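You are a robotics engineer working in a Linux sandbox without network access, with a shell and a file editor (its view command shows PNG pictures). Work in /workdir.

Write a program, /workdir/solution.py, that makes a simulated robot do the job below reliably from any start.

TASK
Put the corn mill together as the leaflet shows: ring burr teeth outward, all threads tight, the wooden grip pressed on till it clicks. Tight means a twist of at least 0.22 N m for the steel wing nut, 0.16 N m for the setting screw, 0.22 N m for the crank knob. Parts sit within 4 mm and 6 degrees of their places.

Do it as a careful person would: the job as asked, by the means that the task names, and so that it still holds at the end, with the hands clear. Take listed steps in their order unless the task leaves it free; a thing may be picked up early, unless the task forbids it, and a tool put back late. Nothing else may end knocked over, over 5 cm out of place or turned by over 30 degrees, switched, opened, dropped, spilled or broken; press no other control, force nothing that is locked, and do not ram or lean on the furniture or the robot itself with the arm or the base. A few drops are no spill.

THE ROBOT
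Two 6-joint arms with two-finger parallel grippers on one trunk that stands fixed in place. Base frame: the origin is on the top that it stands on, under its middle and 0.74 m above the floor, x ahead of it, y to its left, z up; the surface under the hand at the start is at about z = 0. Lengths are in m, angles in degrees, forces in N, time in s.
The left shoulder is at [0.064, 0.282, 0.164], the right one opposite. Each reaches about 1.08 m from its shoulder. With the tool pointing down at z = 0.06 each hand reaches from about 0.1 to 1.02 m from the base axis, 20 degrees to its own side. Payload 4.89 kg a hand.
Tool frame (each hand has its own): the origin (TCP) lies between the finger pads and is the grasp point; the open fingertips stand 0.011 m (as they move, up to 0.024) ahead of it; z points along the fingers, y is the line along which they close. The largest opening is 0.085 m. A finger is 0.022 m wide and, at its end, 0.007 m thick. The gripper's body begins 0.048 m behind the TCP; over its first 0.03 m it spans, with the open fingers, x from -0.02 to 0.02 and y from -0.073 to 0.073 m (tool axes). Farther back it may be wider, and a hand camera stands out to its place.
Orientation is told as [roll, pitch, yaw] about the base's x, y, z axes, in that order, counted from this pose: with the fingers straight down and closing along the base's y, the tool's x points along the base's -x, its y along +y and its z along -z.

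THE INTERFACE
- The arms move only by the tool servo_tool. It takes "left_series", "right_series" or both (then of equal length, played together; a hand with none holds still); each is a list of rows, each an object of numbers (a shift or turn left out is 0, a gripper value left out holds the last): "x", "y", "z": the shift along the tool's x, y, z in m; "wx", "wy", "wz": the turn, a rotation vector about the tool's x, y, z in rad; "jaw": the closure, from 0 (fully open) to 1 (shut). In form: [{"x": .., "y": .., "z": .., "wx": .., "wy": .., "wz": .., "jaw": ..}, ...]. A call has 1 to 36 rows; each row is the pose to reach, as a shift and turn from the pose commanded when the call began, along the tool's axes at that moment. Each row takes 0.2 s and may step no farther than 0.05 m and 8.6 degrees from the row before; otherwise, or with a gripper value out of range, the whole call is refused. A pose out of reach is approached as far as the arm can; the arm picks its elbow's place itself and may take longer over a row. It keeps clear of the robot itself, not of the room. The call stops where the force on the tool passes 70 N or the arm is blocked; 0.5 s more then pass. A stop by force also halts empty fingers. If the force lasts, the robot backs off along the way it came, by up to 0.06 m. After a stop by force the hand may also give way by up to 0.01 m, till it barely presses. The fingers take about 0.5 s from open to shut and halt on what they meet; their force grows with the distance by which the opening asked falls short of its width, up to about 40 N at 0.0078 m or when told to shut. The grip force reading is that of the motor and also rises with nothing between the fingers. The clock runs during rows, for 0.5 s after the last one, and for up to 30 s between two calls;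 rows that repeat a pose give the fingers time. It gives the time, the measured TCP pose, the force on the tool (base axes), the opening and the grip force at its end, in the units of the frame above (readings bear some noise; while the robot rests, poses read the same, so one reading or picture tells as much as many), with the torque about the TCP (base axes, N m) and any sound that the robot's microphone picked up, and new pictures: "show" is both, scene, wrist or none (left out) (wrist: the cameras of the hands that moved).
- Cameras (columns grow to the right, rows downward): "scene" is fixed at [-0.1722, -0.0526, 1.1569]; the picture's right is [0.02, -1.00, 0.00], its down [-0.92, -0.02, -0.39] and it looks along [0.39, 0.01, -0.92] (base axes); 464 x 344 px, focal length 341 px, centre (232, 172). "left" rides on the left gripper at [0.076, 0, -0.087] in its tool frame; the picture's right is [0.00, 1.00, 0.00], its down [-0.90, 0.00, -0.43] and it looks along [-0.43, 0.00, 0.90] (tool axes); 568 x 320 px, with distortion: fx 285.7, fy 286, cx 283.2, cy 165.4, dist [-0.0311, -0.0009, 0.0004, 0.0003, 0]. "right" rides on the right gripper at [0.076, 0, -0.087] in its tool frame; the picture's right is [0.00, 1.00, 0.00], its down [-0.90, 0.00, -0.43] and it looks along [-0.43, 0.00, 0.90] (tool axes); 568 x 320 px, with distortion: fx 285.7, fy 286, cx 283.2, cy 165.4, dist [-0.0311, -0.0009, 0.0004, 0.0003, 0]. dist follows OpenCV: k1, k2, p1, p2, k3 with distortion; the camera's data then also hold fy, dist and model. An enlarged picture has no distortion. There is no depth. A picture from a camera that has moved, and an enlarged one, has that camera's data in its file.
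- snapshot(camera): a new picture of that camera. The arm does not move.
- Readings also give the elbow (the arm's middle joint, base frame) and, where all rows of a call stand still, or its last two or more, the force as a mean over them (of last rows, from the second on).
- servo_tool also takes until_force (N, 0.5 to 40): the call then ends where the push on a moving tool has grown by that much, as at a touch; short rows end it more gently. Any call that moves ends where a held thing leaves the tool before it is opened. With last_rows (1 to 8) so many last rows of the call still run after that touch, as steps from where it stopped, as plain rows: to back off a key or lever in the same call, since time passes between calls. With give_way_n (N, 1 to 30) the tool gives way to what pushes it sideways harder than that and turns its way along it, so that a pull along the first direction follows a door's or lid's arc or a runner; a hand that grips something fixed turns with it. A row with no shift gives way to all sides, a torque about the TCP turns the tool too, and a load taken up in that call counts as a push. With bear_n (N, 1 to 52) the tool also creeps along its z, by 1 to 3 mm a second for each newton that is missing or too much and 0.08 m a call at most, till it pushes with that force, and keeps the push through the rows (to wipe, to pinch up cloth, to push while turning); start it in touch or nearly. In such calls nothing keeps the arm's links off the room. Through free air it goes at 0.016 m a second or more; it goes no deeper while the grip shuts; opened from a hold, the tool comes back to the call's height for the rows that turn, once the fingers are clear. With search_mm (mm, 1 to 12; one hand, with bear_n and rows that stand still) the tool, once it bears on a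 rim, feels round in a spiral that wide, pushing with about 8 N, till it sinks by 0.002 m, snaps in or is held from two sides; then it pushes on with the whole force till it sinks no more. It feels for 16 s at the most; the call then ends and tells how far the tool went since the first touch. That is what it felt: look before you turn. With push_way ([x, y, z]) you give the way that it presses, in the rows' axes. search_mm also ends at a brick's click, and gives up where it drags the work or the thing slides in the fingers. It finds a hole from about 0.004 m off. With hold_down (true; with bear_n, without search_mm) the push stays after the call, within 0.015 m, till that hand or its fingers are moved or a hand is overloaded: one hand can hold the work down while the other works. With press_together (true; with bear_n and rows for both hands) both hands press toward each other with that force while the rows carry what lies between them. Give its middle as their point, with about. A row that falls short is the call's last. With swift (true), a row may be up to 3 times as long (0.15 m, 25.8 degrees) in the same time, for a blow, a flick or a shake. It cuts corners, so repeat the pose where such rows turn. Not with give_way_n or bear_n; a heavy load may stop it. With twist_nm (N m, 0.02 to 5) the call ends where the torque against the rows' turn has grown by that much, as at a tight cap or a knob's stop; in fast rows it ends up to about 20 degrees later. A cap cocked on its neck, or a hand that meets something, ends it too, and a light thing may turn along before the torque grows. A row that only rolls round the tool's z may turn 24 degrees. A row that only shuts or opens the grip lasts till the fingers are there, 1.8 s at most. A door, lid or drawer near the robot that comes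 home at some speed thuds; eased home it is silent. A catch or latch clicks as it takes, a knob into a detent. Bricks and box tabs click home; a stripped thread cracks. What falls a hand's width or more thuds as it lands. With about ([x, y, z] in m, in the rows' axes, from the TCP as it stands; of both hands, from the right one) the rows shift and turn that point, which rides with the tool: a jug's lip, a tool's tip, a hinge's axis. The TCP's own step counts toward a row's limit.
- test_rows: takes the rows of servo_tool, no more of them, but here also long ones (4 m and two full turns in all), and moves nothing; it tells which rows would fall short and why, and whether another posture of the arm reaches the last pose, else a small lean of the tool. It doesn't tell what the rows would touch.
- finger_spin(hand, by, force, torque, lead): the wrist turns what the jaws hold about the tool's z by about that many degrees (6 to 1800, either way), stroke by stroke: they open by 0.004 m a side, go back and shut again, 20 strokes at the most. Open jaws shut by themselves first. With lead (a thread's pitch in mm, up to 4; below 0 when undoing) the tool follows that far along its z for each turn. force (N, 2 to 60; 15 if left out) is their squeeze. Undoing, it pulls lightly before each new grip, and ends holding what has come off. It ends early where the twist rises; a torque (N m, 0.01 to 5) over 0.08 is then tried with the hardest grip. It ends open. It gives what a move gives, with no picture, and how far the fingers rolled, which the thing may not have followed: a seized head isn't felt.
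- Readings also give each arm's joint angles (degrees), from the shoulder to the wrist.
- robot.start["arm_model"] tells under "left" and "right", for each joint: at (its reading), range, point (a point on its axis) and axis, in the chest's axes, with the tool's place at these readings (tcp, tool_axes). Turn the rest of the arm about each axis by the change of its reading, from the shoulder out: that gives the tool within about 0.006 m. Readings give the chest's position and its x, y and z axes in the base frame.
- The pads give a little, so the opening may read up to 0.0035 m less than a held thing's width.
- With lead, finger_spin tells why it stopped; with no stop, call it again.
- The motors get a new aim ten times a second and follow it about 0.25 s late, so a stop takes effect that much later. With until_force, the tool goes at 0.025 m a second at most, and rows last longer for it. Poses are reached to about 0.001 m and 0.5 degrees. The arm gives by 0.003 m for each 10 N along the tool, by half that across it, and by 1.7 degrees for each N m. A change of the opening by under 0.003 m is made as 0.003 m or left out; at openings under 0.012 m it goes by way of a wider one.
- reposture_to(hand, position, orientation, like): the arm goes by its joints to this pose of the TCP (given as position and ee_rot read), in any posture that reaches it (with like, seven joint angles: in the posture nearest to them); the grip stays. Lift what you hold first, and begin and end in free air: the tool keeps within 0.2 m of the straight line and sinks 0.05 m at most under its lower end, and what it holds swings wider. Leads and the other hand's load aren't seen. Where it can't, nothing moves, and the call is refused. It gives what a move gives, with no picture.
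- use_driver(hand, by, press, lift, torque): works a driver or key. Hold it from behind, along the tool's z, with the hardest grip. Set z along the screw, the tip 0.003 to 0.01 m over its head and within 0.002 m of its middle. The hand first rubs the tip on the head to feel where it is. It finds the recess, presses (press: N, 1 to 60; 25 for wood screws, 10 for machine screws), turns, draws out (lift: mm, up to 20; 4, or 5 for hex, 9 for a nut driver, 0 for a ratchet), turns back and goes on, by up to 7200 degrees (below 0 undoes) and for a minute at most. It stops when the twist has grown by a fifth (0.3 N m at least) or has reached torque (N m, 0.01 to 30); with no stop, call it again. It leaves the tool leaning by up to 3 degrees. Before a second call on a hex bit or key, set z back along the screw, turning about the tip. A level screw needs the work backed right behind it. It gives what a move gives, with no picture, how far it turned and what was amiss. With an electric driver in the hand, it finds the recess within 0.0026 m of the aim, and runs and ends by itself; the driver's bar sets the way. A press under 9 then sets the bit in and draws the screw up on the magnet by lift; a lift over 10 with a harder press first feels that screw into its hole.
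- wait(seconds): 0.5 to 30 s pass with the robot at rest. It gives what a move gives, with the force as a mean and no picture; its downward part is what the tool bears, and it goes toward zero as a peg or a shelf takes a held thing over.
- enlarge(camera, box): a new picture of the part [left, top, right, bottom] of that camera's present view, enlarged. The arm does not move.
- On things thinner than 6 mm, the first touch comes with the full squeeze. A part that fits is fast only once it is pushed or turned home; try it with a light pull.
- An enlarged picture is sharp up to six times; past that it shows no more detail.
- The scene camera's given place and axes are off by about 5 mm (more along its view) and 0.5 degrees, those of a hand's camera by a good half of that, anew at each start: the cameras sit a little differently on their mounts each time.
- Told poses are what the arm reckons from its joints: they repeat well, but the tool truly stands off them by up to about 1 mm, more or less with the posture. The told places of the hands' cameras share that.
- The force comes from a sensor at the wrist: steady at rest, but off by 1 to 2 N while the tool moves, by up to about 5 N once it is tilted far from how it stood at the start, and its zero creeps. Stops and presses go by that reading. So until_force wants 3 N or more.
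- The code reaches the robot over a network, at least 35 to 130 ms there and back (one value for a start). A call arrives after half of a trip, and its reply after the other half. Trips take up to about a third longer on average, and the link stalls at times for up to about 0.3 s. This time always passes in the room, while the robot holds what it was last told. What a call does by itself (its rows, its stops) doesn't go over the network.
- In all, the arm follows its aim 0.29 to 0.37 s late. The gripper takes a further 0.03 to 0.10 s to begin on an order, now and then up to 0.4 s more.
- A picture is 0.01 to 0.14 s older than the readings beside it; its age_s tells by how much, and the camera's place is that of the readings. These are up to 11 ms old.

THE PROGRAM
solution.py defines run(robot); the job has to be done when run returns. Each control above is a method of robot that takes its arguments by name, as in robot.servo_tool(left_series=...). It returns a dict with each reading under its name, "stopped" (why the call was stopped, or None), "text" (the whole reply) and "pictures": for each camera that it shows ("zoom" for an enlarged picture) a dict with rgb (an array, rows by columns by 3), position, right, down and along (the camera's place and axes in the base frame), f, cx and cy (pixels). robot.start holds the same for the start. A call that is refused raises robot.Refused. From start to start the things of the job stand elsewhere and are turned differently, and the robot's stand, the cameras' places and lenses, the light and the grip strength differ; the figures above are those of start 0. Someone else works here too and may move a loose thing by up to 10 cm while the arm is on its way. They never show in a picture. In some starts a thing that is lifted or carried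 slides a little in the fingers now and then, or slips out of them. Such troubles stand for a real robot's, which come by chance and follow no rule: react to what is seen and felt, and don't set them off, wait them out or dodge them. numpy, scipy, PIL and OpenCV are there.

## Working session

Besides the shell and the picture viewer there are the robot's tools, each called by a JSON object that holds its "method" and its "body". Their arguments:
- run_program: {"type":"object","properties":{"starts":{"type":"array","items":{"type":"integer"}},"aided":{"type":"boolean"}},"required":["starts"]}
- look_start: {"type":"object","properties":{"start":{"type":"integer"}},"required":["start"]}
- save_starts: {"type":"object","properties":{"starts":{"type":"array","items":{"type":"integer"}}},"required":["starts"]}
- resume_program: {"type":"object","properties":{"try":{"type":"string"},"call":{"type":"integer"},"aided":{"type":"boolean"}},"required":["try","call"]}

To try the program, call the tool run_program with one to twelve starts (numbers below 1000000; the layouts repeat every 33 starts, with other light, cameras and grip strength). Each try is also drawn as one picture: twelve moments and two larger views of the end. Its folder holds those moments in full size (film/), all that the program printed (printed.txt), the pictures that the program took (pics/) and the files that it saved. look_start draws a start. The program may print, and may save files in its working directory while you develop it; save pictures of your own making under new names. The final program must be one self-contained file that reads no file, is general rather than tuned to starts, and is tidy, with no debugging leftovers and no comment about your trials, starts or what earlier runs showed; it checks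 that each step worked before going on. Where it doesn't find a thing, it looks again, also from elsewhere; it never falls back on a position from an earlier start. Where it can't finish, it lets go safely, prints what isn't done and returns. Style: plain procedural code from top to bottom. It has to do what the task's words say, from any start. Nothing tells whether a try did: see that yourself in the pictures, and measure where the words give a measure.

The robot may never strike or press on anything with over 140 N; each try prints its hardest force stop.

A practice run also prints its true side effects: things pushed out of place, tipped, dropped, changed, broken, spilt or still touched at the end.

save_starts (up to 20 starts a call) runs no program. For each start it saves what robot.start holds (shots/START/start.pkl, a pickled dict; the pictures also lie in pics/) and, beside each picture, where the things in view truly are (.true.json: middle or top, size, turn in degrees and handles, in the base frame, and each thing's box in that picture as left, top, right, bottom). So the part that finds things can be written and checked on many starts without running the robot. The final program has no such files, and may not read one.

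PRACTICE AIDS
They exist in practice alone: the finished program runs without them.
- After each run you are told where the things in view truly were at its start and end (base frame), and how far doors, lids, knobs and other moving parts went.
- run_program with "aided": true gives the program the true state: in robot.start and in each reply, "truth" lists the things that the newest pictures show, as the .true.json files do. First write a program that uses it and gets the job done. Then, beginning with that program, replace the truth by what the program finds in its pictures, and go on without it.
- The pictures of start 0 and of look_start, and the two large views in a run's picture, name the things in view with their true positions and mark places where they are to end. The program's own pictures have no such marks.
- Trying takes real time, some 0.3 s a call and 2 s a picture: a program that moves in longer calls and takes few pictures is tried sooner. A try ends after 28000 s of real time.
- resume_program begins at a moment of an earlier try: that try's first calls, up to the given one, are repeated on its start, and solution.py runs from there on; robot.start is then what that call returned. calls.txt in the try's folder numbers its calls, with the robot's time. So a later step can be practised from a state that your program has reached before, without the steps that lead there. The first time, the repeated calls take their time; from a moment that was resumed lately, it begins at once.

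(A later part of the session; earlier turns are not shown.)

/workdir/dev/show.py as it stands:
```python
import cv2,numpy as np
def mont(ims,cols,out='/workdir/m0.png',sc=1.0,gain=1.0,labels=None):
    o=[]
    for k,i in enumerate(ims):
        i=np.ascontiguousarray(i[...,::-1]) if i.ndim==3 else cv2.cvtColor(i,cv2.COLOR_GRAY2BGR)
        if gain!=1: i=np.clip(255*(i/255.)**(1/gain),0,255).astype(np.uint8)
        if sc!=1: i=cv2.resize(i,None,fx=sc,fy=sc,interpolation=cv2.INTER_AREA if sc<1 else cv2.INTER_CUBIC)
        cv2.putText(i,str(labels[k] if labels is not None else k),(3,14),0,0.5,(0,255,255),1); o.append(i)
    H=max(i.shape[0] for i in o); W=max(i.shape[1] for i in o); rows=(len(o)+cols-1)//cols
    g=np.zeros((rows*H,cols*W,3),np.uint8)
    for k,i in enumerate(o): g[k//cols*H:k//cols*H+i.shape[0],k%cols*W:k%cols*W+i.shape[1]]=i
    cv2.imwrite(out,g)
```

```bash
cd /workdir && cat dev/s4_find.py; cat dev/lib.py
```

```text
# ---------------------------------------------------------------- finding things on the table

# mean and spread of log red/green, log blue/green and log green, less those of the table
COLOURS = {"steel": ((0.19, 0.16, -0.4), (0.085, 0.16, 2.0)), "table": ((0, 0, 0), (0.06, 0.12, 1.5)),
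           "red": ((1.0, 0.08, -0.8), (0.35, 0.2, 1.5)), "wood": ((0.4, -0.17, 0), (0.1, 0.13, 0.8)),
           "brass": ((0.45, -0.7, -0.5), (0.2, 0.3, 1.3)), "paper": ((0.18, 0.13, 0.5), (0.08, 0.12, 0.4))}
COLOURS_OF = {"yoke": ["red"], "crank": ["red"], "block": ["wood"], "grip": ["wood"], "screw": ["brass"],
              "knob": ["steel", "brass"], "leaflet": ["paper", "steel"]}
# the turn about its own z that leaves a thing looking the same (0: any)
PERIOD = {"ring": 0, "hub": 0, "hopper": 0, "grip": 0, "yoke": 180, "nut": 180, "screw": 180,
          "knob": 120, "block": 90, "auger": 90, "crank": 360, "mill": 360, "leaflet": 360}
# the ways up that a thing can rest, the usual one first: the tilt from its z, and the heading from its x
WAYS_UP = {"mill": [(90, 0)], "leaflet": [(0, 0)], "block": [(0, 0)], "ring": [(0, 0), (90, 0)], "auger": [(90, 9)],
           "hub": [(0, 0), (147, 0), (180, 0)], "yoke": [(0, 0), (104, 0), (180, 0)],
           "nut": [(0, 0), (94, 72), (94, 108), (119, 90), (180, 0)],
           "screw": [(90, 90), (90, 70), (90, 110), (106, 90), (0, 0)],
           "crank": [(0, 0), (90, 89), (90, -89), (156, 180)], "knob": [(0, 0), (56, 0), (90, 0), (180, 0)],
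           "grip": [(90, 0)], "hopper": [(0, 0), (64, 0), (180, 0)]}
THINGS = ("mill", "leaflet", "hopper", "yoke", "crank", "block", "grip", "hub", "ring",
          "auger", "screw", "knob", "nut 1", "nut 2")
TABLE = np.array([(-0.1, -0.66), (0.82, 0.68)])


def resting(kind, tilt, toward):
    """The pose of a thing that rests on the table this way up."""
    pose = turn(Y, -tilt) @ turn(Z, -toward)
    return shift(z=AXIS_HEIGHT if kind == "mill" else -apply(pose, outline_of(kind, 2 * MM))[:, 2].min()) @ pose


def middle_of(name, pose):
    points = apply(pose, outline_of(name))
    middle = (points.min(0) + points.max(0)) / 2
    return middle, length(points - middle).max()


def likeness(view, colour):
    """Per pixel, how well it matches a colour (0 to 1)."""
    if colour not in view["maps"]:
        smooth = cv2.GaussianBlur(view["rgb"].astype(np.float32), (0, 0), 1.0)
        red, green, blue = np.log(smooth + 8).transpose(2, 0, 1)
        tones = np.dstack([red - green, blue - green, green])
        table = tones[..., 0] < np.percentile(tones[..., 0], 10) + 0.06
        mean, spread = COLOURS[colour]
        off = (tones - np.median(tones[table], axis=0) - mean) / spread
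        view["maps"][colour] = (1.4 * np.exp(-0.5 * (off ** 2).sum(2)) - 0.1).clip(0, 1).astype(np.float32)
    return view["maps"][colour]


def evidence(view, kind):
    """Per pixel, how much its colour speaks for this kind of thing (-0.5 to 0.5)."""
    colours = COLOURS_OF.get(kind, ["steel"])
    match = np.max([likeness(view, colour) for colour in colours], 0)
    return (match - likeness(view, "table")) / 2 if "steel" in colours else match - 0.5


def placed(names):
    return [(shape_of(name), state["things"][name]) for name in names if name in state["things"]]


def others_than(name, pose=None):
    """The other things, or only those that may hide this one at pose."""
    return placed(each for each, at in state["things"].items() if each != name and (
        pose is None or length(at[:2, 3] - pose[:2, 3]) < SIZES[kind_of(each)] + SIZES[kind_of(name)] + 0.06))


def uncovered(view, things):
    """1 for the pixels that show neither the robot nor one of things."""
    mask = np.ones(view["rgb"].shape[:2], np.uint8)
    for shape, pose in [*view["fingers"], *things]:
        for solid in shape:
            points = apply(pose, edge_points([{**solid, "rims": (1, 1)}], X, 3 * MM)[0])
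            pixels = project(view, points).clip(-9000, 9000).astype(np.int32)
            cv2.fillConvexPoly(mask, cv2.convexHull(pixels), 0)
    for ball in view["robot"]:
        if apply(inverse(camera_pose(view)), ball[:3])[2] > 0.1:
            cv2.circle(mask, project(view, ball[:3]).astype(int).tolist(),
                       int(ball[3] / pixel_size(view, ball[:3])), 0, -1)
    return cv2.erode(mask, np.ones((5, 5))).astype(np.float32)


def spread_out(points, count):
    return points[np.random.default_rng(0).permutation(len(points))[:count]]


@lru_cache(maxsize=None)
def probe_points(kind, way_up):
    """Points in a thing that rests this way up, and points just beside it."""
    pose = resting(kind, *way_up)
    edges = apply(pose, outline_of(kind, 2 * MM))
    low, high = edges.min(0), edges.max(0)
    if kind == "leaflet":
        high[0] = low[0] + 30 * MM
    step, band = np.clip((high - low).max() / 50, MM, 4 * MM), min(11 * MM, SIZES[kind] / 4)
    axes = [np.arange(a - band, b + band, step) for a, b in zip(low, high)]
    grid = np.stack(np.meshgrid(*axes, indexing="ij"), -1)
    away = distance_to(grid, SHAPES[kind], pose)
    top = (grid[..., 2] - 10 * (away >= 0) - 1000 * away.clip(0)).argmax(2)
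    points = np.take_along_axis(grid, top[..., None, None], 2)[:, :, 0]
    nearest = away.min(2)
    return (spread_out(points[nearest < 0], 80),
            spread_out(points[(nearest > band / 4) & (nearest < band)], 80))


def guesses(name, views, ways_up, area, cell):
    """The poses within an area (two corners) at which a thing would match the views in colour."""
    kind = kind_of(name)
    low, size, pad = area[0], ((area[1] - area[0]) / cell).astype(int), int(1.3 * SIZES[kind] / cell) + 2
    colour = set(COLOURS_OF.get(kind, ["steel"]))
    alike = [each for each in state["things"]
             if each != name and (each in THINGS[:3] or colour & set(COLOURS_OF.get(each, ["steel"])))]
    masks = [uncovered(view, placed(alike)) for view in views]
    sources = [np.dstack([mask * evidence(view, kind), mask]) for view, mask in zip(views, masks)]

    @lru_cache(maxsize=None)
    def layer(level):
        total = np.zeros((*(size[::-1] + 2 * pad), 2), np.float32)
        plane = np.array([[cell, 0, low[0] - pad * cell], [0, cell, low[1] - pad * cell],
                          [0, 0, 4 * cell * level], [0, 0, 1]])
        for view, source in zip(views, sources):
            lens = np.vstack([np.column_stack([view["f"] * np.eye(2), view["centre"]]), Z])
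            total += cv2.warpPerspective(source, lens @ inverse(camera_pose(view))[:3] @ plane,
                                         total.shape[1::-1], flags=cv2.WARP_INVERSE_MAP | cv2.INTER_LINEAR)
        return total[..., 0] / np.maximum(total[..., 1], 1)

    def mean_at(points):
        cells = np.round(points / cell / (1, 1, 4)).astype(int) + (pad, pad, 0)
        return sum(layer(level)[y:y + size[1], x:x + size[0]] for x, y, level in cells) / len(points)

    found = []
    for way_up in ways_up:
        inside, beside = probe_points(kind, way_up)
        period = 360 if way_up[0] % 180 else max(PERIOD[kind], 1)
        yaws = np.arange(0, period, np.clip(0.6 / SIZES[kind], 6, 15))
        scores = np.array([mean_at(apply(turn(Z, yaw), inside)) - mean_at(apply(turn(Z, yaw), beside))
                           for yaw in yaws])
        for _ in range(6):
            index, y, x = np.unravel_index(scores.argmax(), scores.shape)
            found.append((scores[index, y, x], shift(low[0] + x * cell, low[1] + y * cell)
                          @ turn(Z, yaws[index]) @ resting(kind, *way_up)))
            near = np.abs(wrap(yaws - yaws[index], period)) < period / 8
            scores[near, max(y - 8, 0):y + 9, max(x - 8, 0):x + 9] = -1
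    found.sort(key=lambda guess: -guess[0])
    return [guess for guess in found[:14] if guess[0] > found[0][0] - 0.2]


def play_on_table(pose, slide, yaw, lift=1.0, tilt=1.0):
    upward = pose[2, :3] ** 2
    return np.r_[slide * (1 - upward) + lift * upward, yaw * upward + tilt * (1 - upward)]


def best_view(name, views, pose):
    def worth(view):
        seen = len(visible_edges(view, shape_of(name), pose, others_than(name, pose))[0])
        return seen * unit(camera_pose(view)[:3, 3] - pose[:3, 3])[2] ** 2
    return max(views, key=worth)


def search(name, views, ways_up):
    """The matches for a thing in views from afar, best first: how sure each is (0 to 1) and its pose."""
    found = []
    for score, pose in guesses(name, views, ways_up, TABLE, 2.5 * MM):
        pose, share = fit([best_view(name, views, pose)], shape_of(name), pose,
                          play_on_table(pose, 6, 12), others_than(name, pose), 5.0)
        found.append((score * share, pose))
    return sorted(found, key=lambda match: -match[0])


def overlap(name, views, pose):
    """How well (0 to 1) a thing at pose covers the patch of its colour in the views."""
    middle, radius = middle_of(name, pose)
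    steps = np.linspace(-1.15, 1.15, 44) * radius
    both = either = 0.0
    for view in views:
        eye = camera_pose(view)[:3, 3]
        behind = apply(frame(middle, middle - eye, X + 0.1 * Z), [(x, y, 0) for x in steps for y in steps])
        behind = eye + 1.6 * (behind - eye)
        pixels = project(view, behind)
        free = in_picture(view, pixels) & ~hidden(behind, eye, [*view["fingers"], *others_than(name, pose)])
        covered = hidden(behind, eye, [(shape_of(name), pose)])[free]
        coloured = (0.5 + 2 * sample(evidence(view, kind_of(name)), pixels[None])[0, free]).clip(0, 1)
        both += np.minimum(covered, coloured).sum()
        either += np.maximum(covered, coloured).sum()
    return both / max(either, 30)


def face_points(view, name, pose, radius, height):
    """Pixels on a circle round a thing's axis, the circle's directions there, and which of them show."""
    points = circle_points(radius, height, 0.5 * MM)
    world = apply(pose, points[:, :3])
    pixels = project(view, world)
    along = unit(project(view, apply(pose, points[:, :3] + 1e-4 * points[:, 3:])) - pixels)
    screens = [(shape_of(name), pose), *view["fingers"], *others_than(name, pose)]
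    return pixels, along, in_picture(view, pixels) & ~hidden(world, camera_pose(view)[:3, 3], screens)


def brass_mismatch(view, pose):
    """How far (0 to 1) the brass in the view differs from what the foot of a knob at pose would show."""
    pixels, _, seen = face_points(view, "knob", pose, 6.5 * MM, 0)
    top, _, top_seen = face_points(view, "knob", pose, 6.5 * MM, 20.3 * MM)
    brass = likeness(view, "brass")
    return np.mean(seen * (1 - sample(brass, pixels[None])[0]) / 2 + top_seen * sample(brass, top[None])[0])


def toothiness(view, pose):
    """How much more of its contrast the ring burr's outer face has round the ring than across it."""
    pixels, along, seen = map(np.concatenate, zip(*[face_points(view, "ring", pose, radius * MM, 9 * MM)
                                                    for radius in (32, 35, 38, 41)]))
    if seen.mean() < 0.2:
        return 0.0
    around, across = [edge_strength(view, pixels[None, seen], normals[None, seen], 0.9).mean()
                      for normals in (along, along[:, ::-1] * [1, -1])]
    return around / (across + 1e-4)


def make_out(name, views, place):
    """How a thing near place lies, whichever way up, from close views: how sure that is and its pose."""
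    kind, found = kind_of(name), []
    area = place[:2] + np.array([[-1], [1]]) * (SIZES[kind] + 0.02)
    for _, pose in guesses(name, views, WAYS_UP[kind], area, np.clip(SIZES[kind] / 25, MM, 2.5 * MM)):
        near = others_than(name, pose)
        for reach, tilt in ((4.0, 0.5), (8.0 if SIZES[kind] > 0.04 else 4.0, 15), (3.0, 15)):
            play = play_on_table(pose, 5, 12, 0.4 * tilt, tilt)
            pose, share = fit(views, shape_of(name), pose, play, near, reach)
            sunk = max(0, -apply(pose, outline_of(name))[:, 2].min() - 2 * MM)
            doubt = 0.002 * tilt + 20 * sunk
            if kind == "knob":
                doubt += 0.2 * np.mean([brass_mismatch(view, pose) for view in views])
            found.append((share * overlap(name, views, pose) - doubt, pose))
    sureness, pose = max(found, key=lambda match: match[0])
    log('made out', name, round(sureness, 2), pose[:3, 3], 'up', round(np.degrees(np.arccos(pose[2, 2]))), round(heading(pose[2, :3])), 'alt', max([(round(float(a), 2), round(np.degrees(np.arccos(q[2, 2])))) for a, q in found if q[:3, 2] @ pose[:3, 2] < 0.9], default=None))
    if kind == "ring":
        sides = [pose, pose @ shift(z=9 * MM) @ turn(X, 180)]
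        log('teeth', [[round(float(toothiness(view, side)), 1) for view in views] for side in sides])
        pose = max(sides, key=lambda side: max(toothiness(view, side) for view in views) or 2.0)
    return sureness, pose


"""dev: loads the source pieces into one namespace"""
import glob,os,pickle
for _f in sorted(glob.glob('/workdir/dev/s[0-9]*_*.py')): exec(compile(open(_f).read(),_f,'exec'),globals())
from show import mont
np.set_printoptions(precision=4,suppress=True,linewidth=200)
def old_views(name):
    M={h:{'error':np.eye(4)} for h in HANDS}; out=[]
    for v in pickle.load(open(f'/workdir/data/{name}.pkl','rb')):
        T=frame(v['position'],v['along'],v['right']); tool=shift(*v['tool'][0]); tool[:3,:3]=v['tool'][1]
        out.append(dict(rgb=v['rgb'],told=T,f=v['f'],centre=np.array([v['cx'],v['cy']])-0.5,mount=M[v['hand']],maps={},fingers=[],tag=v['tag'],hand=v['hand'],tool=tool,truth=v['truth']))
    return out,M
def overlay(view,things,others=(),sc=1,gain=1.3):
    im=np.clip(255*(view['rgb']/255.)**(1/gain),0,255).astype(np.uint8)
    im=cv2.resize(im,None,fx=sc,fy=sc,interpolation=cv2.INTER_CUBIC)
    for k,(shape,pose) in enumerate(things):
        _,px,_=visible_edges(view,shape,pose,list(others)+[t for j,t in enumerate(things) if j!=k])
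        for u in (px+0.5)*sc-0.5:
            x,y=int(round(u[0])),int(round(u[1])); im[y:y+1+(sc>1),x:x+1+(sc>1)]=(0,0,255) if k%2==0 else (255,0,255)
    return im
def geofit(views,make,g,pose,play,mounts=(),fixed=(),others=(),widths=(2,1.5,1,0.7,0.5,0.4,0.3,0.3),prior=2.0):
    g=dict(g); names=[n for n in g if n not in fixed]
    play=np.r_[play,[3,3,3,.4,.4,.4]*len(mounts)]
    stiff=np.r_[(np.maximum(play,1e-4)*np.resize([MM]*3+[np.pi/180]*3,len(play)))**-2,np.ones(len(names))/prior**2]
    for width in widths:
        terms=[]
        for v in views:
            eye=camera_pose(v)[:3,3]; ps=pixel_size(v,pose[:3,3]); sp=2.5*ps; le=apply(inverse(pose),eye); shape=make(**g)
            P,D=edge_points(shape,le,sp); W=apply(pose,P); px=project(v,W)
            keep=in_picture(v,px)&~hidden(W,eye,[(shape,pose),*others,*v['fingers']])
            if keep.sum()<3: continue
            al=unit(project(v,apply(pose,P+1e-4*D))-px); nr=(al[:,::-1]*[1,-1])[keep]; px=px[keep]
            sl=[project(v,apply(n,P[keep])) for n in small_motions(pose)]
            for m in mounts: sl+=[project(v,W[keep],n) if m is v['mount'] else px for n in small_motions(camera_pose(v))]
            for n in names:
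                for e in (1e-5,-1e-5):
                    P2,_=edge_points(make(**{**g,n:g[n]+e}),le,sp)
                    if len(P2)==len(P) and np.abs(P2-P).max()<1e-6: break
                else: P2=P
                sl.append(px+(project(v,apply(pose,P2[keep]))-px)*np.sign(e))
            J=((np.array(sl)-px)*nr).sum(2).T/1e-5; spread=max(width*MM/ps,0.8)
            terms.append((J,spread,*edge_candidates(v,px,nr,2*spread)))
        step=np.zeros(len(stiff))
        for _ in range(8):
            A=np.diag(stiff); b=0*stiff; res=[]
            for J,spread,off,w in terms:
                w=w*np.exp(-0.5*((off-(J@step)[:,None])/spread)**2); tot=w.sum(1); tg=(w*off).sum(1)/(tot+1e-9); tr=tot/(tot+.15)/(2*spread)**2
                A+=J.T@(J*tr[:,None]); b+=J.T@(tr*tg); res.append(round(float((tot/(tot+.15)*1.15).mean()),2))
            step=np.linalg.solve(A,b)
        pose=pose@from_steps(step[:6])
        for i,m in enumerate(mounts): m['error']=m['error']@from_steps(step[6+6*i:12+6*i])
        for n,d in zip(names,step[len(play):]): g[n]+=d
    print({n:round(float(x),2) for n,x in g.items()}); print('found',res,'at',pose[:3,3],'x',pose[:3,0],'z',pose[:3,2])
    for m in mounts: s=to_steps(m['error']); print('mount',np.round(s[:3]*1000,2),np.round(np.degrees(s[3:]),3))
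    return g,pose
SHORT={'ring burr':'ring','mill auger':'auger','hub burr':'hub','mill yoke':'yoke','corn mill crank':'crank','corn hopper':'hopper','setting screw':'screw','crank knob':'knob','leaflet':'leaflet','steel wing nut':'nut','crank grip':'grip','screw block':'block'}
LOG=[]; LIVE=[]; TRUTH={}; NCALL=[0]
_picture=picture; _call=call
class Spy:
    def __init__(s,robot): s.r=robot; s.start=robot.start; s.Refused=robot.Refused
    def __getattr__(s,control): return lambda **k: spied(s.r,control,**k)
def spied(robot,control,**k):
    if time.time()-T0>LIMIT[0]: raise RuntimeError('dev time limit')
    r=getattr(robot,control)(**k); NCALL[0]+=1
    ex=[l for l in r['text'].split('\n') if not l.startswith(('left_','right_','chest','time_s','stops so far','hardest press')) and 'joints allow' not in l and 'times; it has' not in l and 'as much as was asked' not in l and 'torque grew' not in l]
    if ex: log('  call',NCALL[0],control,{a:b for a,b in k.items() if not isinstance(b,list)},ex)
    return r
import time; T0=time.time(); LIMIT=[4200]
def log(*a):
    if 'robot' not in state: return print(*a) if os.environ.get('V') else None
    if a[0] in('DONE','TROUBLE','found'): a=(*a,f"wall {time.time()-T0:.0f} cpu {time.process_time():.0f} MB {__import__('resource').getrusage(0).ru_maxrss//1024} robot {state['readings'].get('time_s',0):.0f}")
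    with open('log.txt','a') as f: print(f"[{NCALL[0]} {state['readings'].get('time_s',0):.0f}s]",*a,file=f)
def picture(hand,target,radius):
    v=_picture(hand,target,radius); v['id']=NCALL[0]
    tr=state['readings'].get('truth'); v['truth']=tr
    for t in tr or []: TRUTH[(SHORT.get(t['name'],t['name']),tuple(t['centre']))]=t
    LIVE.append((v,{'hand':hand,'error':v['mount']['error'].copy(),'things':dict(state['things']),'held':dict(state['held']),'fitted':set(state['fitted']),'tool':tool_pose(hand),'joints':{h:joints(h) for h in HANDS}}))
    dump(2)
    return v
def dump(keep=0):
    while len(LIVE)>keep:
        v,ex=LIVE.pop(0)
        with open('views2.pkl','ab') as f: pickle.dump({**{k:x for k,x in v.items() if k not in('maps','mount','rgb')},'png':cv2.imencode('.png',v['rgb'])[1],**ex},f)
def load(path,fresh=False):
    M={h:{'error':np.eye(4)} for h in HANDS}
    if '/' not in path:
        L=[]; T={}
        with open(f'/workdir/runs/{path}/views2.pkl','rb') as f:
            while f.peek(1): L.append(pickle.load(f))
    else: L,T=pickle.load(open(path,'rb'))
    for v in L: v.update(rgb=cv2.imdecode(v['png'],1),maps={},mount=M[v['hand']] if fresh else {'error':v['error']})
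    return L,T,M
def edit(f,*pairs):
    s=open('/workdir/dev/'+f).read()
    for a,b in pairs:
        assert s.count(a)>=1,(f,a); s=s.replace(a,b)
    open('/workdir/dev/'+f,'w').write(s)
def swap(f,start,end,new):
    s=open('/workdir/dev/'+f).read(); a=s.index(start); b=s.index(end,a+1) if end else len(s); open('/workdir/dev/'+f,'w').write(s[:a]+new+s[b:])
def mm(T):
    s=to_steps(T); return f"({s[0]*1e3:.2f} {s[1]*1e3:.2f} {s[2]*1e3:.2f} | {np.degrees(s[3]):.2f} {np.degrees(s[4]):.2f} {np.degrees(s[5]):.2f})"
MID={'auger':(0,0,27.7),'grip':(0,0,35.5),'screw':(0,0,-4),'crank':(-46.5,0,30),'ring':(0,0,4.6),'hub':(0,0,14.5),'yoke':(0,0,9.5),'nut':(0,0,9),'knob':(0,0,10),'hopper':(0,0,45),'block':(0,0,18),'leaflet':(0,0,133)}
def check_things():
    out=[]
    for n in THINGS[1:]:
        if n not in state['things']: out.append(n+' MISSING'); continue
        k=kind_of(n); c=apply(state['things'][n],np.array(MID[k])*MM)
        e=min([length(c[:2]-t['centre'][:2])*1e3 for (kk,_),t in TRUTH.items() if kk==k],default=-1); out.append(f'{k[:3]} {e:.0f}')
    log('found',' '.join(out))
log_things=check_things
def save(tag):
    """checkpoint: resume at the logged call number"""
    call('wait',seconds=0.5)
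    for m in state['mounts'].values():
        for v in m['views']: v['maps']={}
    os.makedirs('/workdir/data/ck',exist_ok=True)
    pickle.dump(({k:x for k,x in state.items() if k!='robot'},NCALL[0]),open(f"/workdir/data/ck/{tag}.pkl",'wb')); log('CHECKPOINT',tag,os.getcwd(),NCALL[0])
def restore(robot,tag):
    s,NCALL[0]=pickle.load(open(f'/workdir/data/ck/{tag}.pkl','rb')); state.update(s,robot=robot); state['readings'].update(robot.start); warnings.filterwarnings('ignore')
    log('resumed',[mm(inverse(aim(h))@tool_pose(h)) for h in HANDS])
def truth_in_mill(*kinds):
    for t in state['readings'].get('truth') or []:
        if SHORT[t['name']] in kinds: log('   truth',SHORT[t['name']],np.round(apply(inverse(state['things']['mill']),t['centre'])*1e3,1),t['yaw'],t['tilt'])
def log_truth(name):
    for t in state['readings'].get('truth') or []:
        if SHORT[t['name']]==kind_of(name): log('   truth',name,t['centre'],t['yaw'],t['tilt'])
def spy(h,target,r=0.08,*kinds):
    v=picture(h,target,r); truth_in_mill(*kinds); return v
SNAPS=[]
def snap(tag=''):
    SNAPS.append((tag,NCALL[0],pickle.dumps({**{k:x for k,x in state.items() if k not in('robot','mounts','lenses','readings')},'readings':{k:x for k,x in state['readings'].items() if k!='pictures'}})))
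    pickle.dump(SNAPS,open('snaps.pkl','wb'))
def unsnap(run,i=-1):
    S=pickle.load(open(f'/workdir/runs/{run}/snaps.pkl','rb')); state.update(pickle.loads(S[i][2])); warnings.filterwarnings('ignore'); return [s[:2] for s in S]
_init=Trouble.__init__
def _ti(self,*a):
    _init(self,*a)
    if 'robot' in state: snap(str(a[0]))
Trouble.__init__=_ti
def why(hand,angles,opening=None,load='held'):
    opening=opening_of(hand) if opening is None else opening; load=state['held'][hand] if load=='held' else load
    tools,arm=arm_frames(hand,angles); end=placed_balls(tools,np.vstack([hand_balls(opening),load_balls(load)])); moving=np.concatenate([arm[:,2:],end],1)
    r={'self1':ball_gaps(moving[:,16:],arm[:,:12])[0]-.015,'self2':ball_gaps(end,arm[:,12:17])[0]-.015,'mast':ball_gaps(moving,MAST)[0]-.015,'floor':(moving[...,2]-moving[...,3]).min(),
       'other':ball_gaps(moving[0],all_balls(other(hand),joints(other(hand)),opening_of(other(hand))))-.035}
    for n in state['things']: r[n]=room_around(moving[:,2:],[m for m in state['things'] if m!=n])[0]
    r['under']=10*room_around(arm[:,2:4]+[0,0,0,.02])[0]
    return ' '.join(f'{k} {v*1e3:.0f}' for k,v in sorted(r.items(),key=lambda kv:kv[1])[:3])

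_see_part=see_part; _see_load=see_load
def see_part(name,*a,**k):
    r=_see_part(name,*a,**k); truth_in_mill(kind_of(name)); return r
def see_load(hand,*a):
    truth_in_mill(kind_of(state['held'][hand][0])); return _see_load(hand,*a)
_run=run
def run(robot):
    import traceback
    try: _run(Spy(robot))
    except Exception: log('CRASH',traceback.format_exc())
    finally: dump()
def print(*a,**k):
    import builtins
    if 'robot' not in state or 'file' in k: builtins.print(*a,**k)
```

```bash
cd /workdir && grep -nE "TROUBLE|CRASH|force on" runs/037_start*/log.txt | cut -c1-200
```

```text
runs/037_start34/log.txt:27:[62 143s] TROUBLE nut 1 neither hand can get at the nut 1 wall 155 cpu 26 MB 327 robot 143
runs/037_start34/log.txt:28:[62 143s] TROUBLE nut 1 neither hand can get at the nut 1 wall 155 cpu 26 MB 327 robot 143
runs/037_start34/log.txt:117:[427 957s] TROUBLE hub no upset wall 776 cpu 90 MB 336 robot 957
runs/037_start34/log.txt:124:[454 1020s] TROUBLE hub no upset wall 838 cpu 96 MB 336 robot 1020
runs/037_start34/log.txt:135:[494 1107s] TROUBLE hopper no upset wall 906 cpu 102 MB 336 robot 1107
runs/037_start34/log.txt:142:[517 1156s] TROUBLE hopper no upset wall 953 cpu 108 MB 336 robot 1156
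runs/037_start34/log.txt:157:[570 1271s] TROUBLE ring no upset wall 1036 cpu 115 MB 336 robot 1271
runs/037_start34/log.txt:165:[596 1326s] TROUBLE ring no upset wall 1080 cpu 121 MB 336 robot 1326
runs/037_start36/log.txt:30:[76 175s] TROUBLE knob neither hand can get at the knob wall 173 cpu 31 MB 321 robot 175
runs/037_start36/log.txt:31:[76 175s] TROUBLE knob neither hand can get at the knob wall 174 cpu 31 MB 321 robot 175
runs/037_start36/log.txt:57:[170 390s] TROUBLE hopper no upset wall 345 cpu 48 MB 325 robot 390
runs/037_start36/log.txt:64:[194 442s] TROUBLE hopper no upset wall 394 cpu 54 MB 325 robot 442
runs/037_start36/log.txt:76:[232 534s] TROUBLE crank neither hand can get at the knob wall 484 cpu 68 MB 444 robot 534
runs/037_start36/log.txt:80:[240 559s] TROUBLE crank neither hand can get at the knob wall 513 cpu 78 MB 444 robot 559
runs/037_start36/log.txt:84:[248 584s] TROUBLE crank neither hand can get at the knob wall 540 cpu 89 MB 444 robot 584
runs/037_start36/log.txt:88:[256 608s] TROUBLE crank neither hand can get at the knob wall 567 cpu 99 MB 444 robot 608
runs/037_start36/log.txt:95:[277 656s] TROUBLE ring no upset wall 601 cpu 104 MB 444 robot 656
runs/037_start36/log.txt:103:[301 708s] TROUBLE ring no upset wall 644 cpu 109 MB 444 robot 708
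runs/037_start36/log.txt:131:[407 964s] TROUBLE hub the hub is nowhere to be seen wall 882 cpu 152 MB 444 robot 964
runs/037_start36/log.txt:141:[459 1085s] TROUBLE hub the hub is nowhere to be seen wall 1005 cpu 184 MB 444 robot 1085
runs/037_start36/log.txt:151:[493 1158s]   call 493 servo_tool {} ['stopped in row 1 (right hand): the force on the tool passed its limit at 70 N (the readings are from after the stop); the commanded 
runs/037_start36/log.txt:161:[517 1208s] TROUBLE nut 1 the nut 1 has slipped out of the fingers wall 1088 cpu 189 MB 444 robot 1208
runs/037_start38/log.txt:25:[62 142s] TROUBLE crank no upset wall 164 cpu 25 MB 320 robot 142
runs/037_start38/log.txt:29:[74 175s] TROUBLE crank stopped in row 14 (left hand): the arm was blocked (hand on something outside); the commanded pose is now the measured one wall 190 cpu 27 MB 345 ro
runs/037_start38/log.txt:35:[81 191s] TROUBLE crank stopped in row 14 (left hand): the arm was blocked (hand on something outside); the commanded pose is now the measured one wall 202 cpu 30 MB 345 ro
runs/037_start38/log.txt:41:[88 208s] TROUBLE crank stopped in row 14 (left hand): the arm was blocked (hand on something outside); the commanded pose is now the measured one wall 216 cpu 33 MB 345 ro
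runs/037_start38/log.txt:76:[118 278s] TROUBLE hub no upset wall 269 cpu 37 MB 345 robot 278
runs/037_start38/log.txt:114:[154 369s] TROUBLE hub no upset wall 361 cpu 48 MB 345 robot 369
runs/037_start38/log.txt:165:[202 479s] TROUBLE ring neither hand can get at the hub wall 462 cpu 65 MB 345 robot 479
runs/037_start38/log.txt:174:[211 499s] TROUBLE ring neither hand can get at the hub wall 484 cpu 70 MB 345 robot 499
runs/037_start38/log.txt:183:[220 521s] TROUBLE ring neither hand can get at the hub wall 504 cpu 75 MB 345 robot 521
runs/037_start38/log.txt:192:[229 542s] TROUBLE ring neither hand can get at the hub wall 523 cpu 79 MB 345 robot 542
runs/037_start38/log.txt:257:[288 687s] TROUBLE hopper no upset wall 632 cpu 89 MB 345 robot 687
runs/037_start38/log.txt:282:[311 733s] TROUBLE hopper no upset wall 672 cpu 94 MB 345 robot 733
runs/037_start38/log.txt:565:[560 1268s] TROUBLE yoke the yoke can't be picked up wall 1077 cpu 118 MB 426 robot 1268
runs/037_start38/log.txt:710:[680 1493s] TROUBLE yoke the yoke can't be picked up wall 1224 cpu 121 MB 426 robot 1493
runs/037_start39/log.txt:150:[526 1310s] TROUBLE nut 1 the nut 1 can't be picked up wall 1151 cpu 246 MB 322 robot 1310
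runs/037_start39/log.txt:327:[1097 2803s] TROUBLE nut 1 the nut 1 can't be picked up wall 2318 cpu 579 MB 322 robot 2803
runs/037_start39/log.txt:334:[1123 2862s] TROUBLE ring no upset wall 2361 cpu 584 MB 322 robot 2862
runs/037_start39/log.txt:342:[1147 2915s] TROUBLE ring no upset wall 2402 cpu 592 MB 322 robot 2915
runs/037_start39/log.txt:343:[1147 2915s] CRASH Traceback (most recent call last):
runs/037_start43/log.txt:76:[235 546s] TROUBLE ring the ring has slipped out of the fingers wall 489 cpu 52 MB 395 robot 546
runs/037_start43/log.txt:83:[255 582s] TROUBLE ring no upset wall 518 cpu 57 MB 395 robot 582
runs/037_start43/log.txt:100:[313 709s] TROUBLE nut 1 neither hand can get at the nut 1 wall 614 cpu 63 MB 395 robot 709
runs/037_start43/log.txt:101:[313 709s] TROUBLE nut 1 neither hand can get at the nut 1 wall 614 cpu 63 MB 395 robot 709
runs/037_start43/log.txt:111:[348 781s] TROUBLE yoke the yoke has slipped out of the fingers wall 669 cpu 68 MB 395 robot 781
runs/037_start43/log.txt:141:[450 991s] TROUBLE screw the screw has slipped out of the fingers wall 838 cpu 91 MB 395 robot 991
runs/037_start43/log.txt:145:[459 1008s] TROUBLE screw neither hand can get at the screw wall 860 cpu 97 MB 395 robot 1008
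runs/037_start43/log.txt:159:[505 1106s] TROUBLE crank no upset wall 938 cpu 107 MB 395 robot 1106
runs/037_start43/log.txt:167:[529 1159s] TROUBLE crank the crank has slipped out of the fingers wall 980 cpu 111 MB 395 robot 1159
runs/037_start46/log.txt:44:[130 306s] TROUBLE ring no upset wall 278 cpu 33 MB 342 robot 306
runs/037_start46/log.txt:52:[158 365s] TROUBLE ring no upset wall 333 cpu 39 MB 342 robot 365
runs/037_start46/log.txt:67:[208 462s] TROUBLE ring the ring has slipped out of the fingers wall 406 cpu 44 MB 342 robot 462
runs/037_start46/log.txt:92:[304 666s] TROUBLE hub no upset wall 566 cpu 55 MB 342 robot 666
runs/037_start46/log.txt:99:[328 718s] TROUBLE hub no upset wall 610 cpu 61 MB 342 robot 718
runs/037_start46/log.txt:121:[414 908s] TROUBLE hopper no upset wall 753 cpu 76 MB 342 robot 908
runs/037_start46/log.txt:128:[438 959s] TROUBLE hopper no upset wall 798 cpu 82 MB 342 robot 959
runs/037_start46/log.txt:137:[463 1018s] TROUBLE hopper the hopper has slipped out of the fingers wall 848 cpu 85 MB 411 robot 1018
runs/037_start46/log.txt:140:[471 1033s] TROUBLE hopper stopped in row 15 (left hand): the arm was blocked (hand on something outside); the commanded pose is now the measured one wall 858 cpu 86 MB 41
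runs/037_start46/log.txt:173:[596 1327s] TROUBLE knob the knob has slipped out of the fingers wall 1101 cpu 123 MB 411 robot 1327
runs/037_start49/log.txt:41:[115 262s] TROUBLE screw neither hand can get at the screw wall 258 cpu 30 MB 319 robot 262
runs/037_start49/log.txt:42:[115 262s] TROUBLE screw neither hand can get at the screw wall 258 cpu 30 MB 319 robot 262
runs/037_start49/log.txt:92:[315 731s] TROUBLE hopper no upset wall 627 cpu 61 MB 366 robot 731
runs/037_start49/log.txt:94:[316 739s] TROUBLE hopper the hopper has slipped out of the fingers wall 634 cpu 61 MB 428 robot 739
runs/037_start49/log.txt:102:[336 778s] TROUBLE hopper the hopper has slipped out of the fingers wall 665 cpu 66 MB 428 robot 778
runs/037_start49/log.txt:128:[437 1018s] TROUBLE ring the ring has slipped out of the fingers wall 846 cpu 79 MB 428 robot 1018
runs/037_start49/log.txt:137:[458 1061s] TROUBLE ring the ring has slipped out of the fingers wall 879 cpu 82 MB 428 robot 1061
runs/037_start50/log.txt:52:[162 391s] TROUBLE nut 1 the nut 1 has slipped out of the fingers wall 355 cpu 34 MB 341 robot 391
runs/037_start50/log.txt:112:[419 1056s] TROUBLE crank the crank has slipped out of the fingers wall 945 cpu 141 MB 370 robot 1056
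runs/037_start50/log.txt:173:[680 1655s] TROUBLE screw the screw can't be picked up wall 1372 cpu 203 MB 370 robot 1655
runs/037_start50/log.txt:227:[899 2164s] TROUBLE hopper the left hand has met something wall 1721 cpu 260 MB 370 robot 2164
runs/037_start50/log.txt:258:[930 2242s] TROUBLE hopper stopped in row 12 (left hand): the arm was blocked (hand on something outside); the commanded pose is now the measured one wall 1778 cpu 268 MB 
runs/037_start50/log.txt:264:[937 2257s] TROUBLE hopper stopped in row 13 (left hand): the arm was blocked (hand on something outside); the commanded pose is now the measured one wall 1788 cpu 269 MB 
runs/037_start50/log.txt:289:[960 2308s] TROUBLE ring no upset wall 1822 cpu 274 MB 370 robot 2308
runs/037_start50/log.txt:319:[987 2369s] TROUBLE ring no upset wall 1868 cpu 279 MB 370 robot 2369
runs/037_start50/log.txt:348:[1012 2422s] TROUBLE ring the ring has slipped out of the fingers wall 1907 cpu 281 MB 370 robot 2422
```

```bash
cd /workdir && cat dev/s2_fit.py | sed -n 95,200p
```

```text
    return cv2.remap(image, pixels[..., 0], pixels[..., 1], cv2.INTER_LINEAR)


def contrast_map(view, blur):
    """Per pixel, the products gx gx, gx gy and gy gy of the brightness and colour gradients."""
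    if blur not in view["maps"]:
        red, green, blue = np.log(view["rgb"].astype(np.float32) + 25).transpose(2, 0, 1)
        layers = np.dstack([(red + green + blue) / 3, 2 * (red - green), 0.7 * (green - blue)])
        layers = cv2.GaussianBlur(layers, (0, 0), blur) * (np.hypot(blur, 1) / 8)
        gx, gy = cv2.Sobel(layers, -1, 1, 0), cv2.Sobel(layers, -1, 0, 1)
        view["maps"][blur] = np.dstack([(gx * gx).sum(2), (gx * gy).sum(2),
                                        (gy * gy).sum(2)]).astype(np.float32)
    return view["maps"][blur]


def edge_strength(view, pixels, normals, blur):
    """Contrast across an edge with these normals, less the contrast along it."""
    xx, xy, yy = np.moveaxis(sample(contrast_map(view, blur), pixels), -1, 0)
    nx, ny = normals[..., 0], normals[..., 1]
    across = xx * nx * nx + 2 * xy * nx * ny + yy * ny * ny
    return np.sqrt((across - 3 * (xx + yy - across)).clip(0))


def visible_edges(view, shape, pose, others=(), step=4.0):
    """The shape's edge points that the view can see, with their pixels and normals there."""
    eye = camera_pose(view)[:3, 3]
    spacing = step * pixel_size(view, pose[:3, 3])
    points, tangents = edge_points(shape, apply(inverse(pose), eye), spacing)
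    world = apply(pose, points)
    pixels = project(view, world)
    keep = np.flatnonzero(in_picture(view, pixels))
    keep = keep[~hidden(world[keep], eye, [(shape, pose), *view["fingers"], *others])]
    along = unit(project(view, apply(pose, points[keep] + 1e-4 * tangents[keep])) - pixels[keep])
    return points[keep], pixels[keep], along[:, ::-1] * [1, -1]


def edge_candidates(view, pixels, normals, reach):
    """Offsets (pixels) and weights of the picture's edges along each normal."""
    steps = np.arange(-int(reach) - 2, int(reach) + 2.1, 0.5)
    strength = edge_strength(view, pixels[:, None] + steps[:, None] * normals[:, None],
                             normals[:, None], 0.9)
    before, middle, after = strength[:, :-2], strength[:, 1:-1], strength[:, 2:]
    peak = (middle > before) & (middle >= after) & (middle > 0.012)
    offsets = steps[1:-1] + 0.25 * (after - before) / np.maximum(2 * middle - before - after, 1e-9)
    return offsets * peak, peak * middle ** 2 / (middle ** 2 + 0.05 ** 2)


def small_motions(pose):
    return [pose @ from_steps(1e-5 * step) for step in np.eye(6)]


def fit(views, shape, pose, play, others=(), reach=3.0, mounts=()):
    """Moves pose till the shape's edges lie on those in the views.

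    play is how far the pose may be off: mm along and degrees about its own x, y and z.
    reach (mm) is how far edges are looked for. The errors of the cameras' mounts that are
    listed are fitted too. Gives the pose and the share of the edges that were found.
    """
    play = np.r_[play, [3, 3, 3, 0.4, 0.4, 0.4] * len(mounts)]
    stiffness = (np.maximum(play, 1e-4) * np.resize([MM] * 3 + [np.pi / 180] * 3, len(play))) ** -2
    moved = np.zeros(len(play))
    for width in reach * MM * np.array([1, 0.6, 0.35, 0.2, 0.1, 0]):
        terms = []
        for view in views:
            points, pixels, normals = visible_edges(view, shape, pose, others)
            if len(points) < 3:
                continue
            spread = max(width / pixel_size(view, pose[:3, 3]), 1.0)
            slopes = [project(view, apply(near, points)) for near in small_motions(pose)]
            for mount in mounts:
                slopes += [project(view, apply(pose, points), near) if mount is view["mount"]
                           else pixels for near in small_motions(camera_pose(view))]
            slopes = ((np.array(slopes) - pixels) * normals).sum(2).T / 1e-5
            terms.append((slopes, spread, *edge_candidates(view, pixels, normals, 2 * spread)))
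        if not terms:
            return pose, 0.0
        step = np.zeros(len(play))
        for _ in range(8):
            matrix, pull, found = np.diag(stiffness), -stiffness * moved, []
            for slopes, spread, offsets, weights in terms:
                weights = weights * np.exp(-0.5 * ((offsets - (slopes @ step)[:, None]) / spread) ** 2)
                total = weights.sum(1)
                target = (weights * offsets).sum(1) / (total + 1e-9)
                trust = total / (total + 0.15) / (2 * spread) ** 2
                matrix += slopes.T @ (slopes * trust[:, None])
                pull += slopes.T @ (trust * target)
                found.append(total / (total + 0.15) * 1.15)
            step = np.linalg.solve(matrix, pull)
        moved += step
        pose = pose @ from_steps(step[:6])
        for mount, change in zip(mounts, step[6:].reshape(-1, 6)):
            mount["error"] = mount["error"] @ from_steps(change)
    return pose, float(np.concatenate(found).clip(max=1).mean())


def best_fit(views, shape, starts, play, others=(), reach=3.0):
    """The best of the fits that begin at these poses; the first is given the benefit of the doubt."""
    matches = [fit(views, shape, start, play, others, reach) for start in starts]
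    return max(matches, key=lambda match: match[1] + 0.015 * (match is matches[0]))
```

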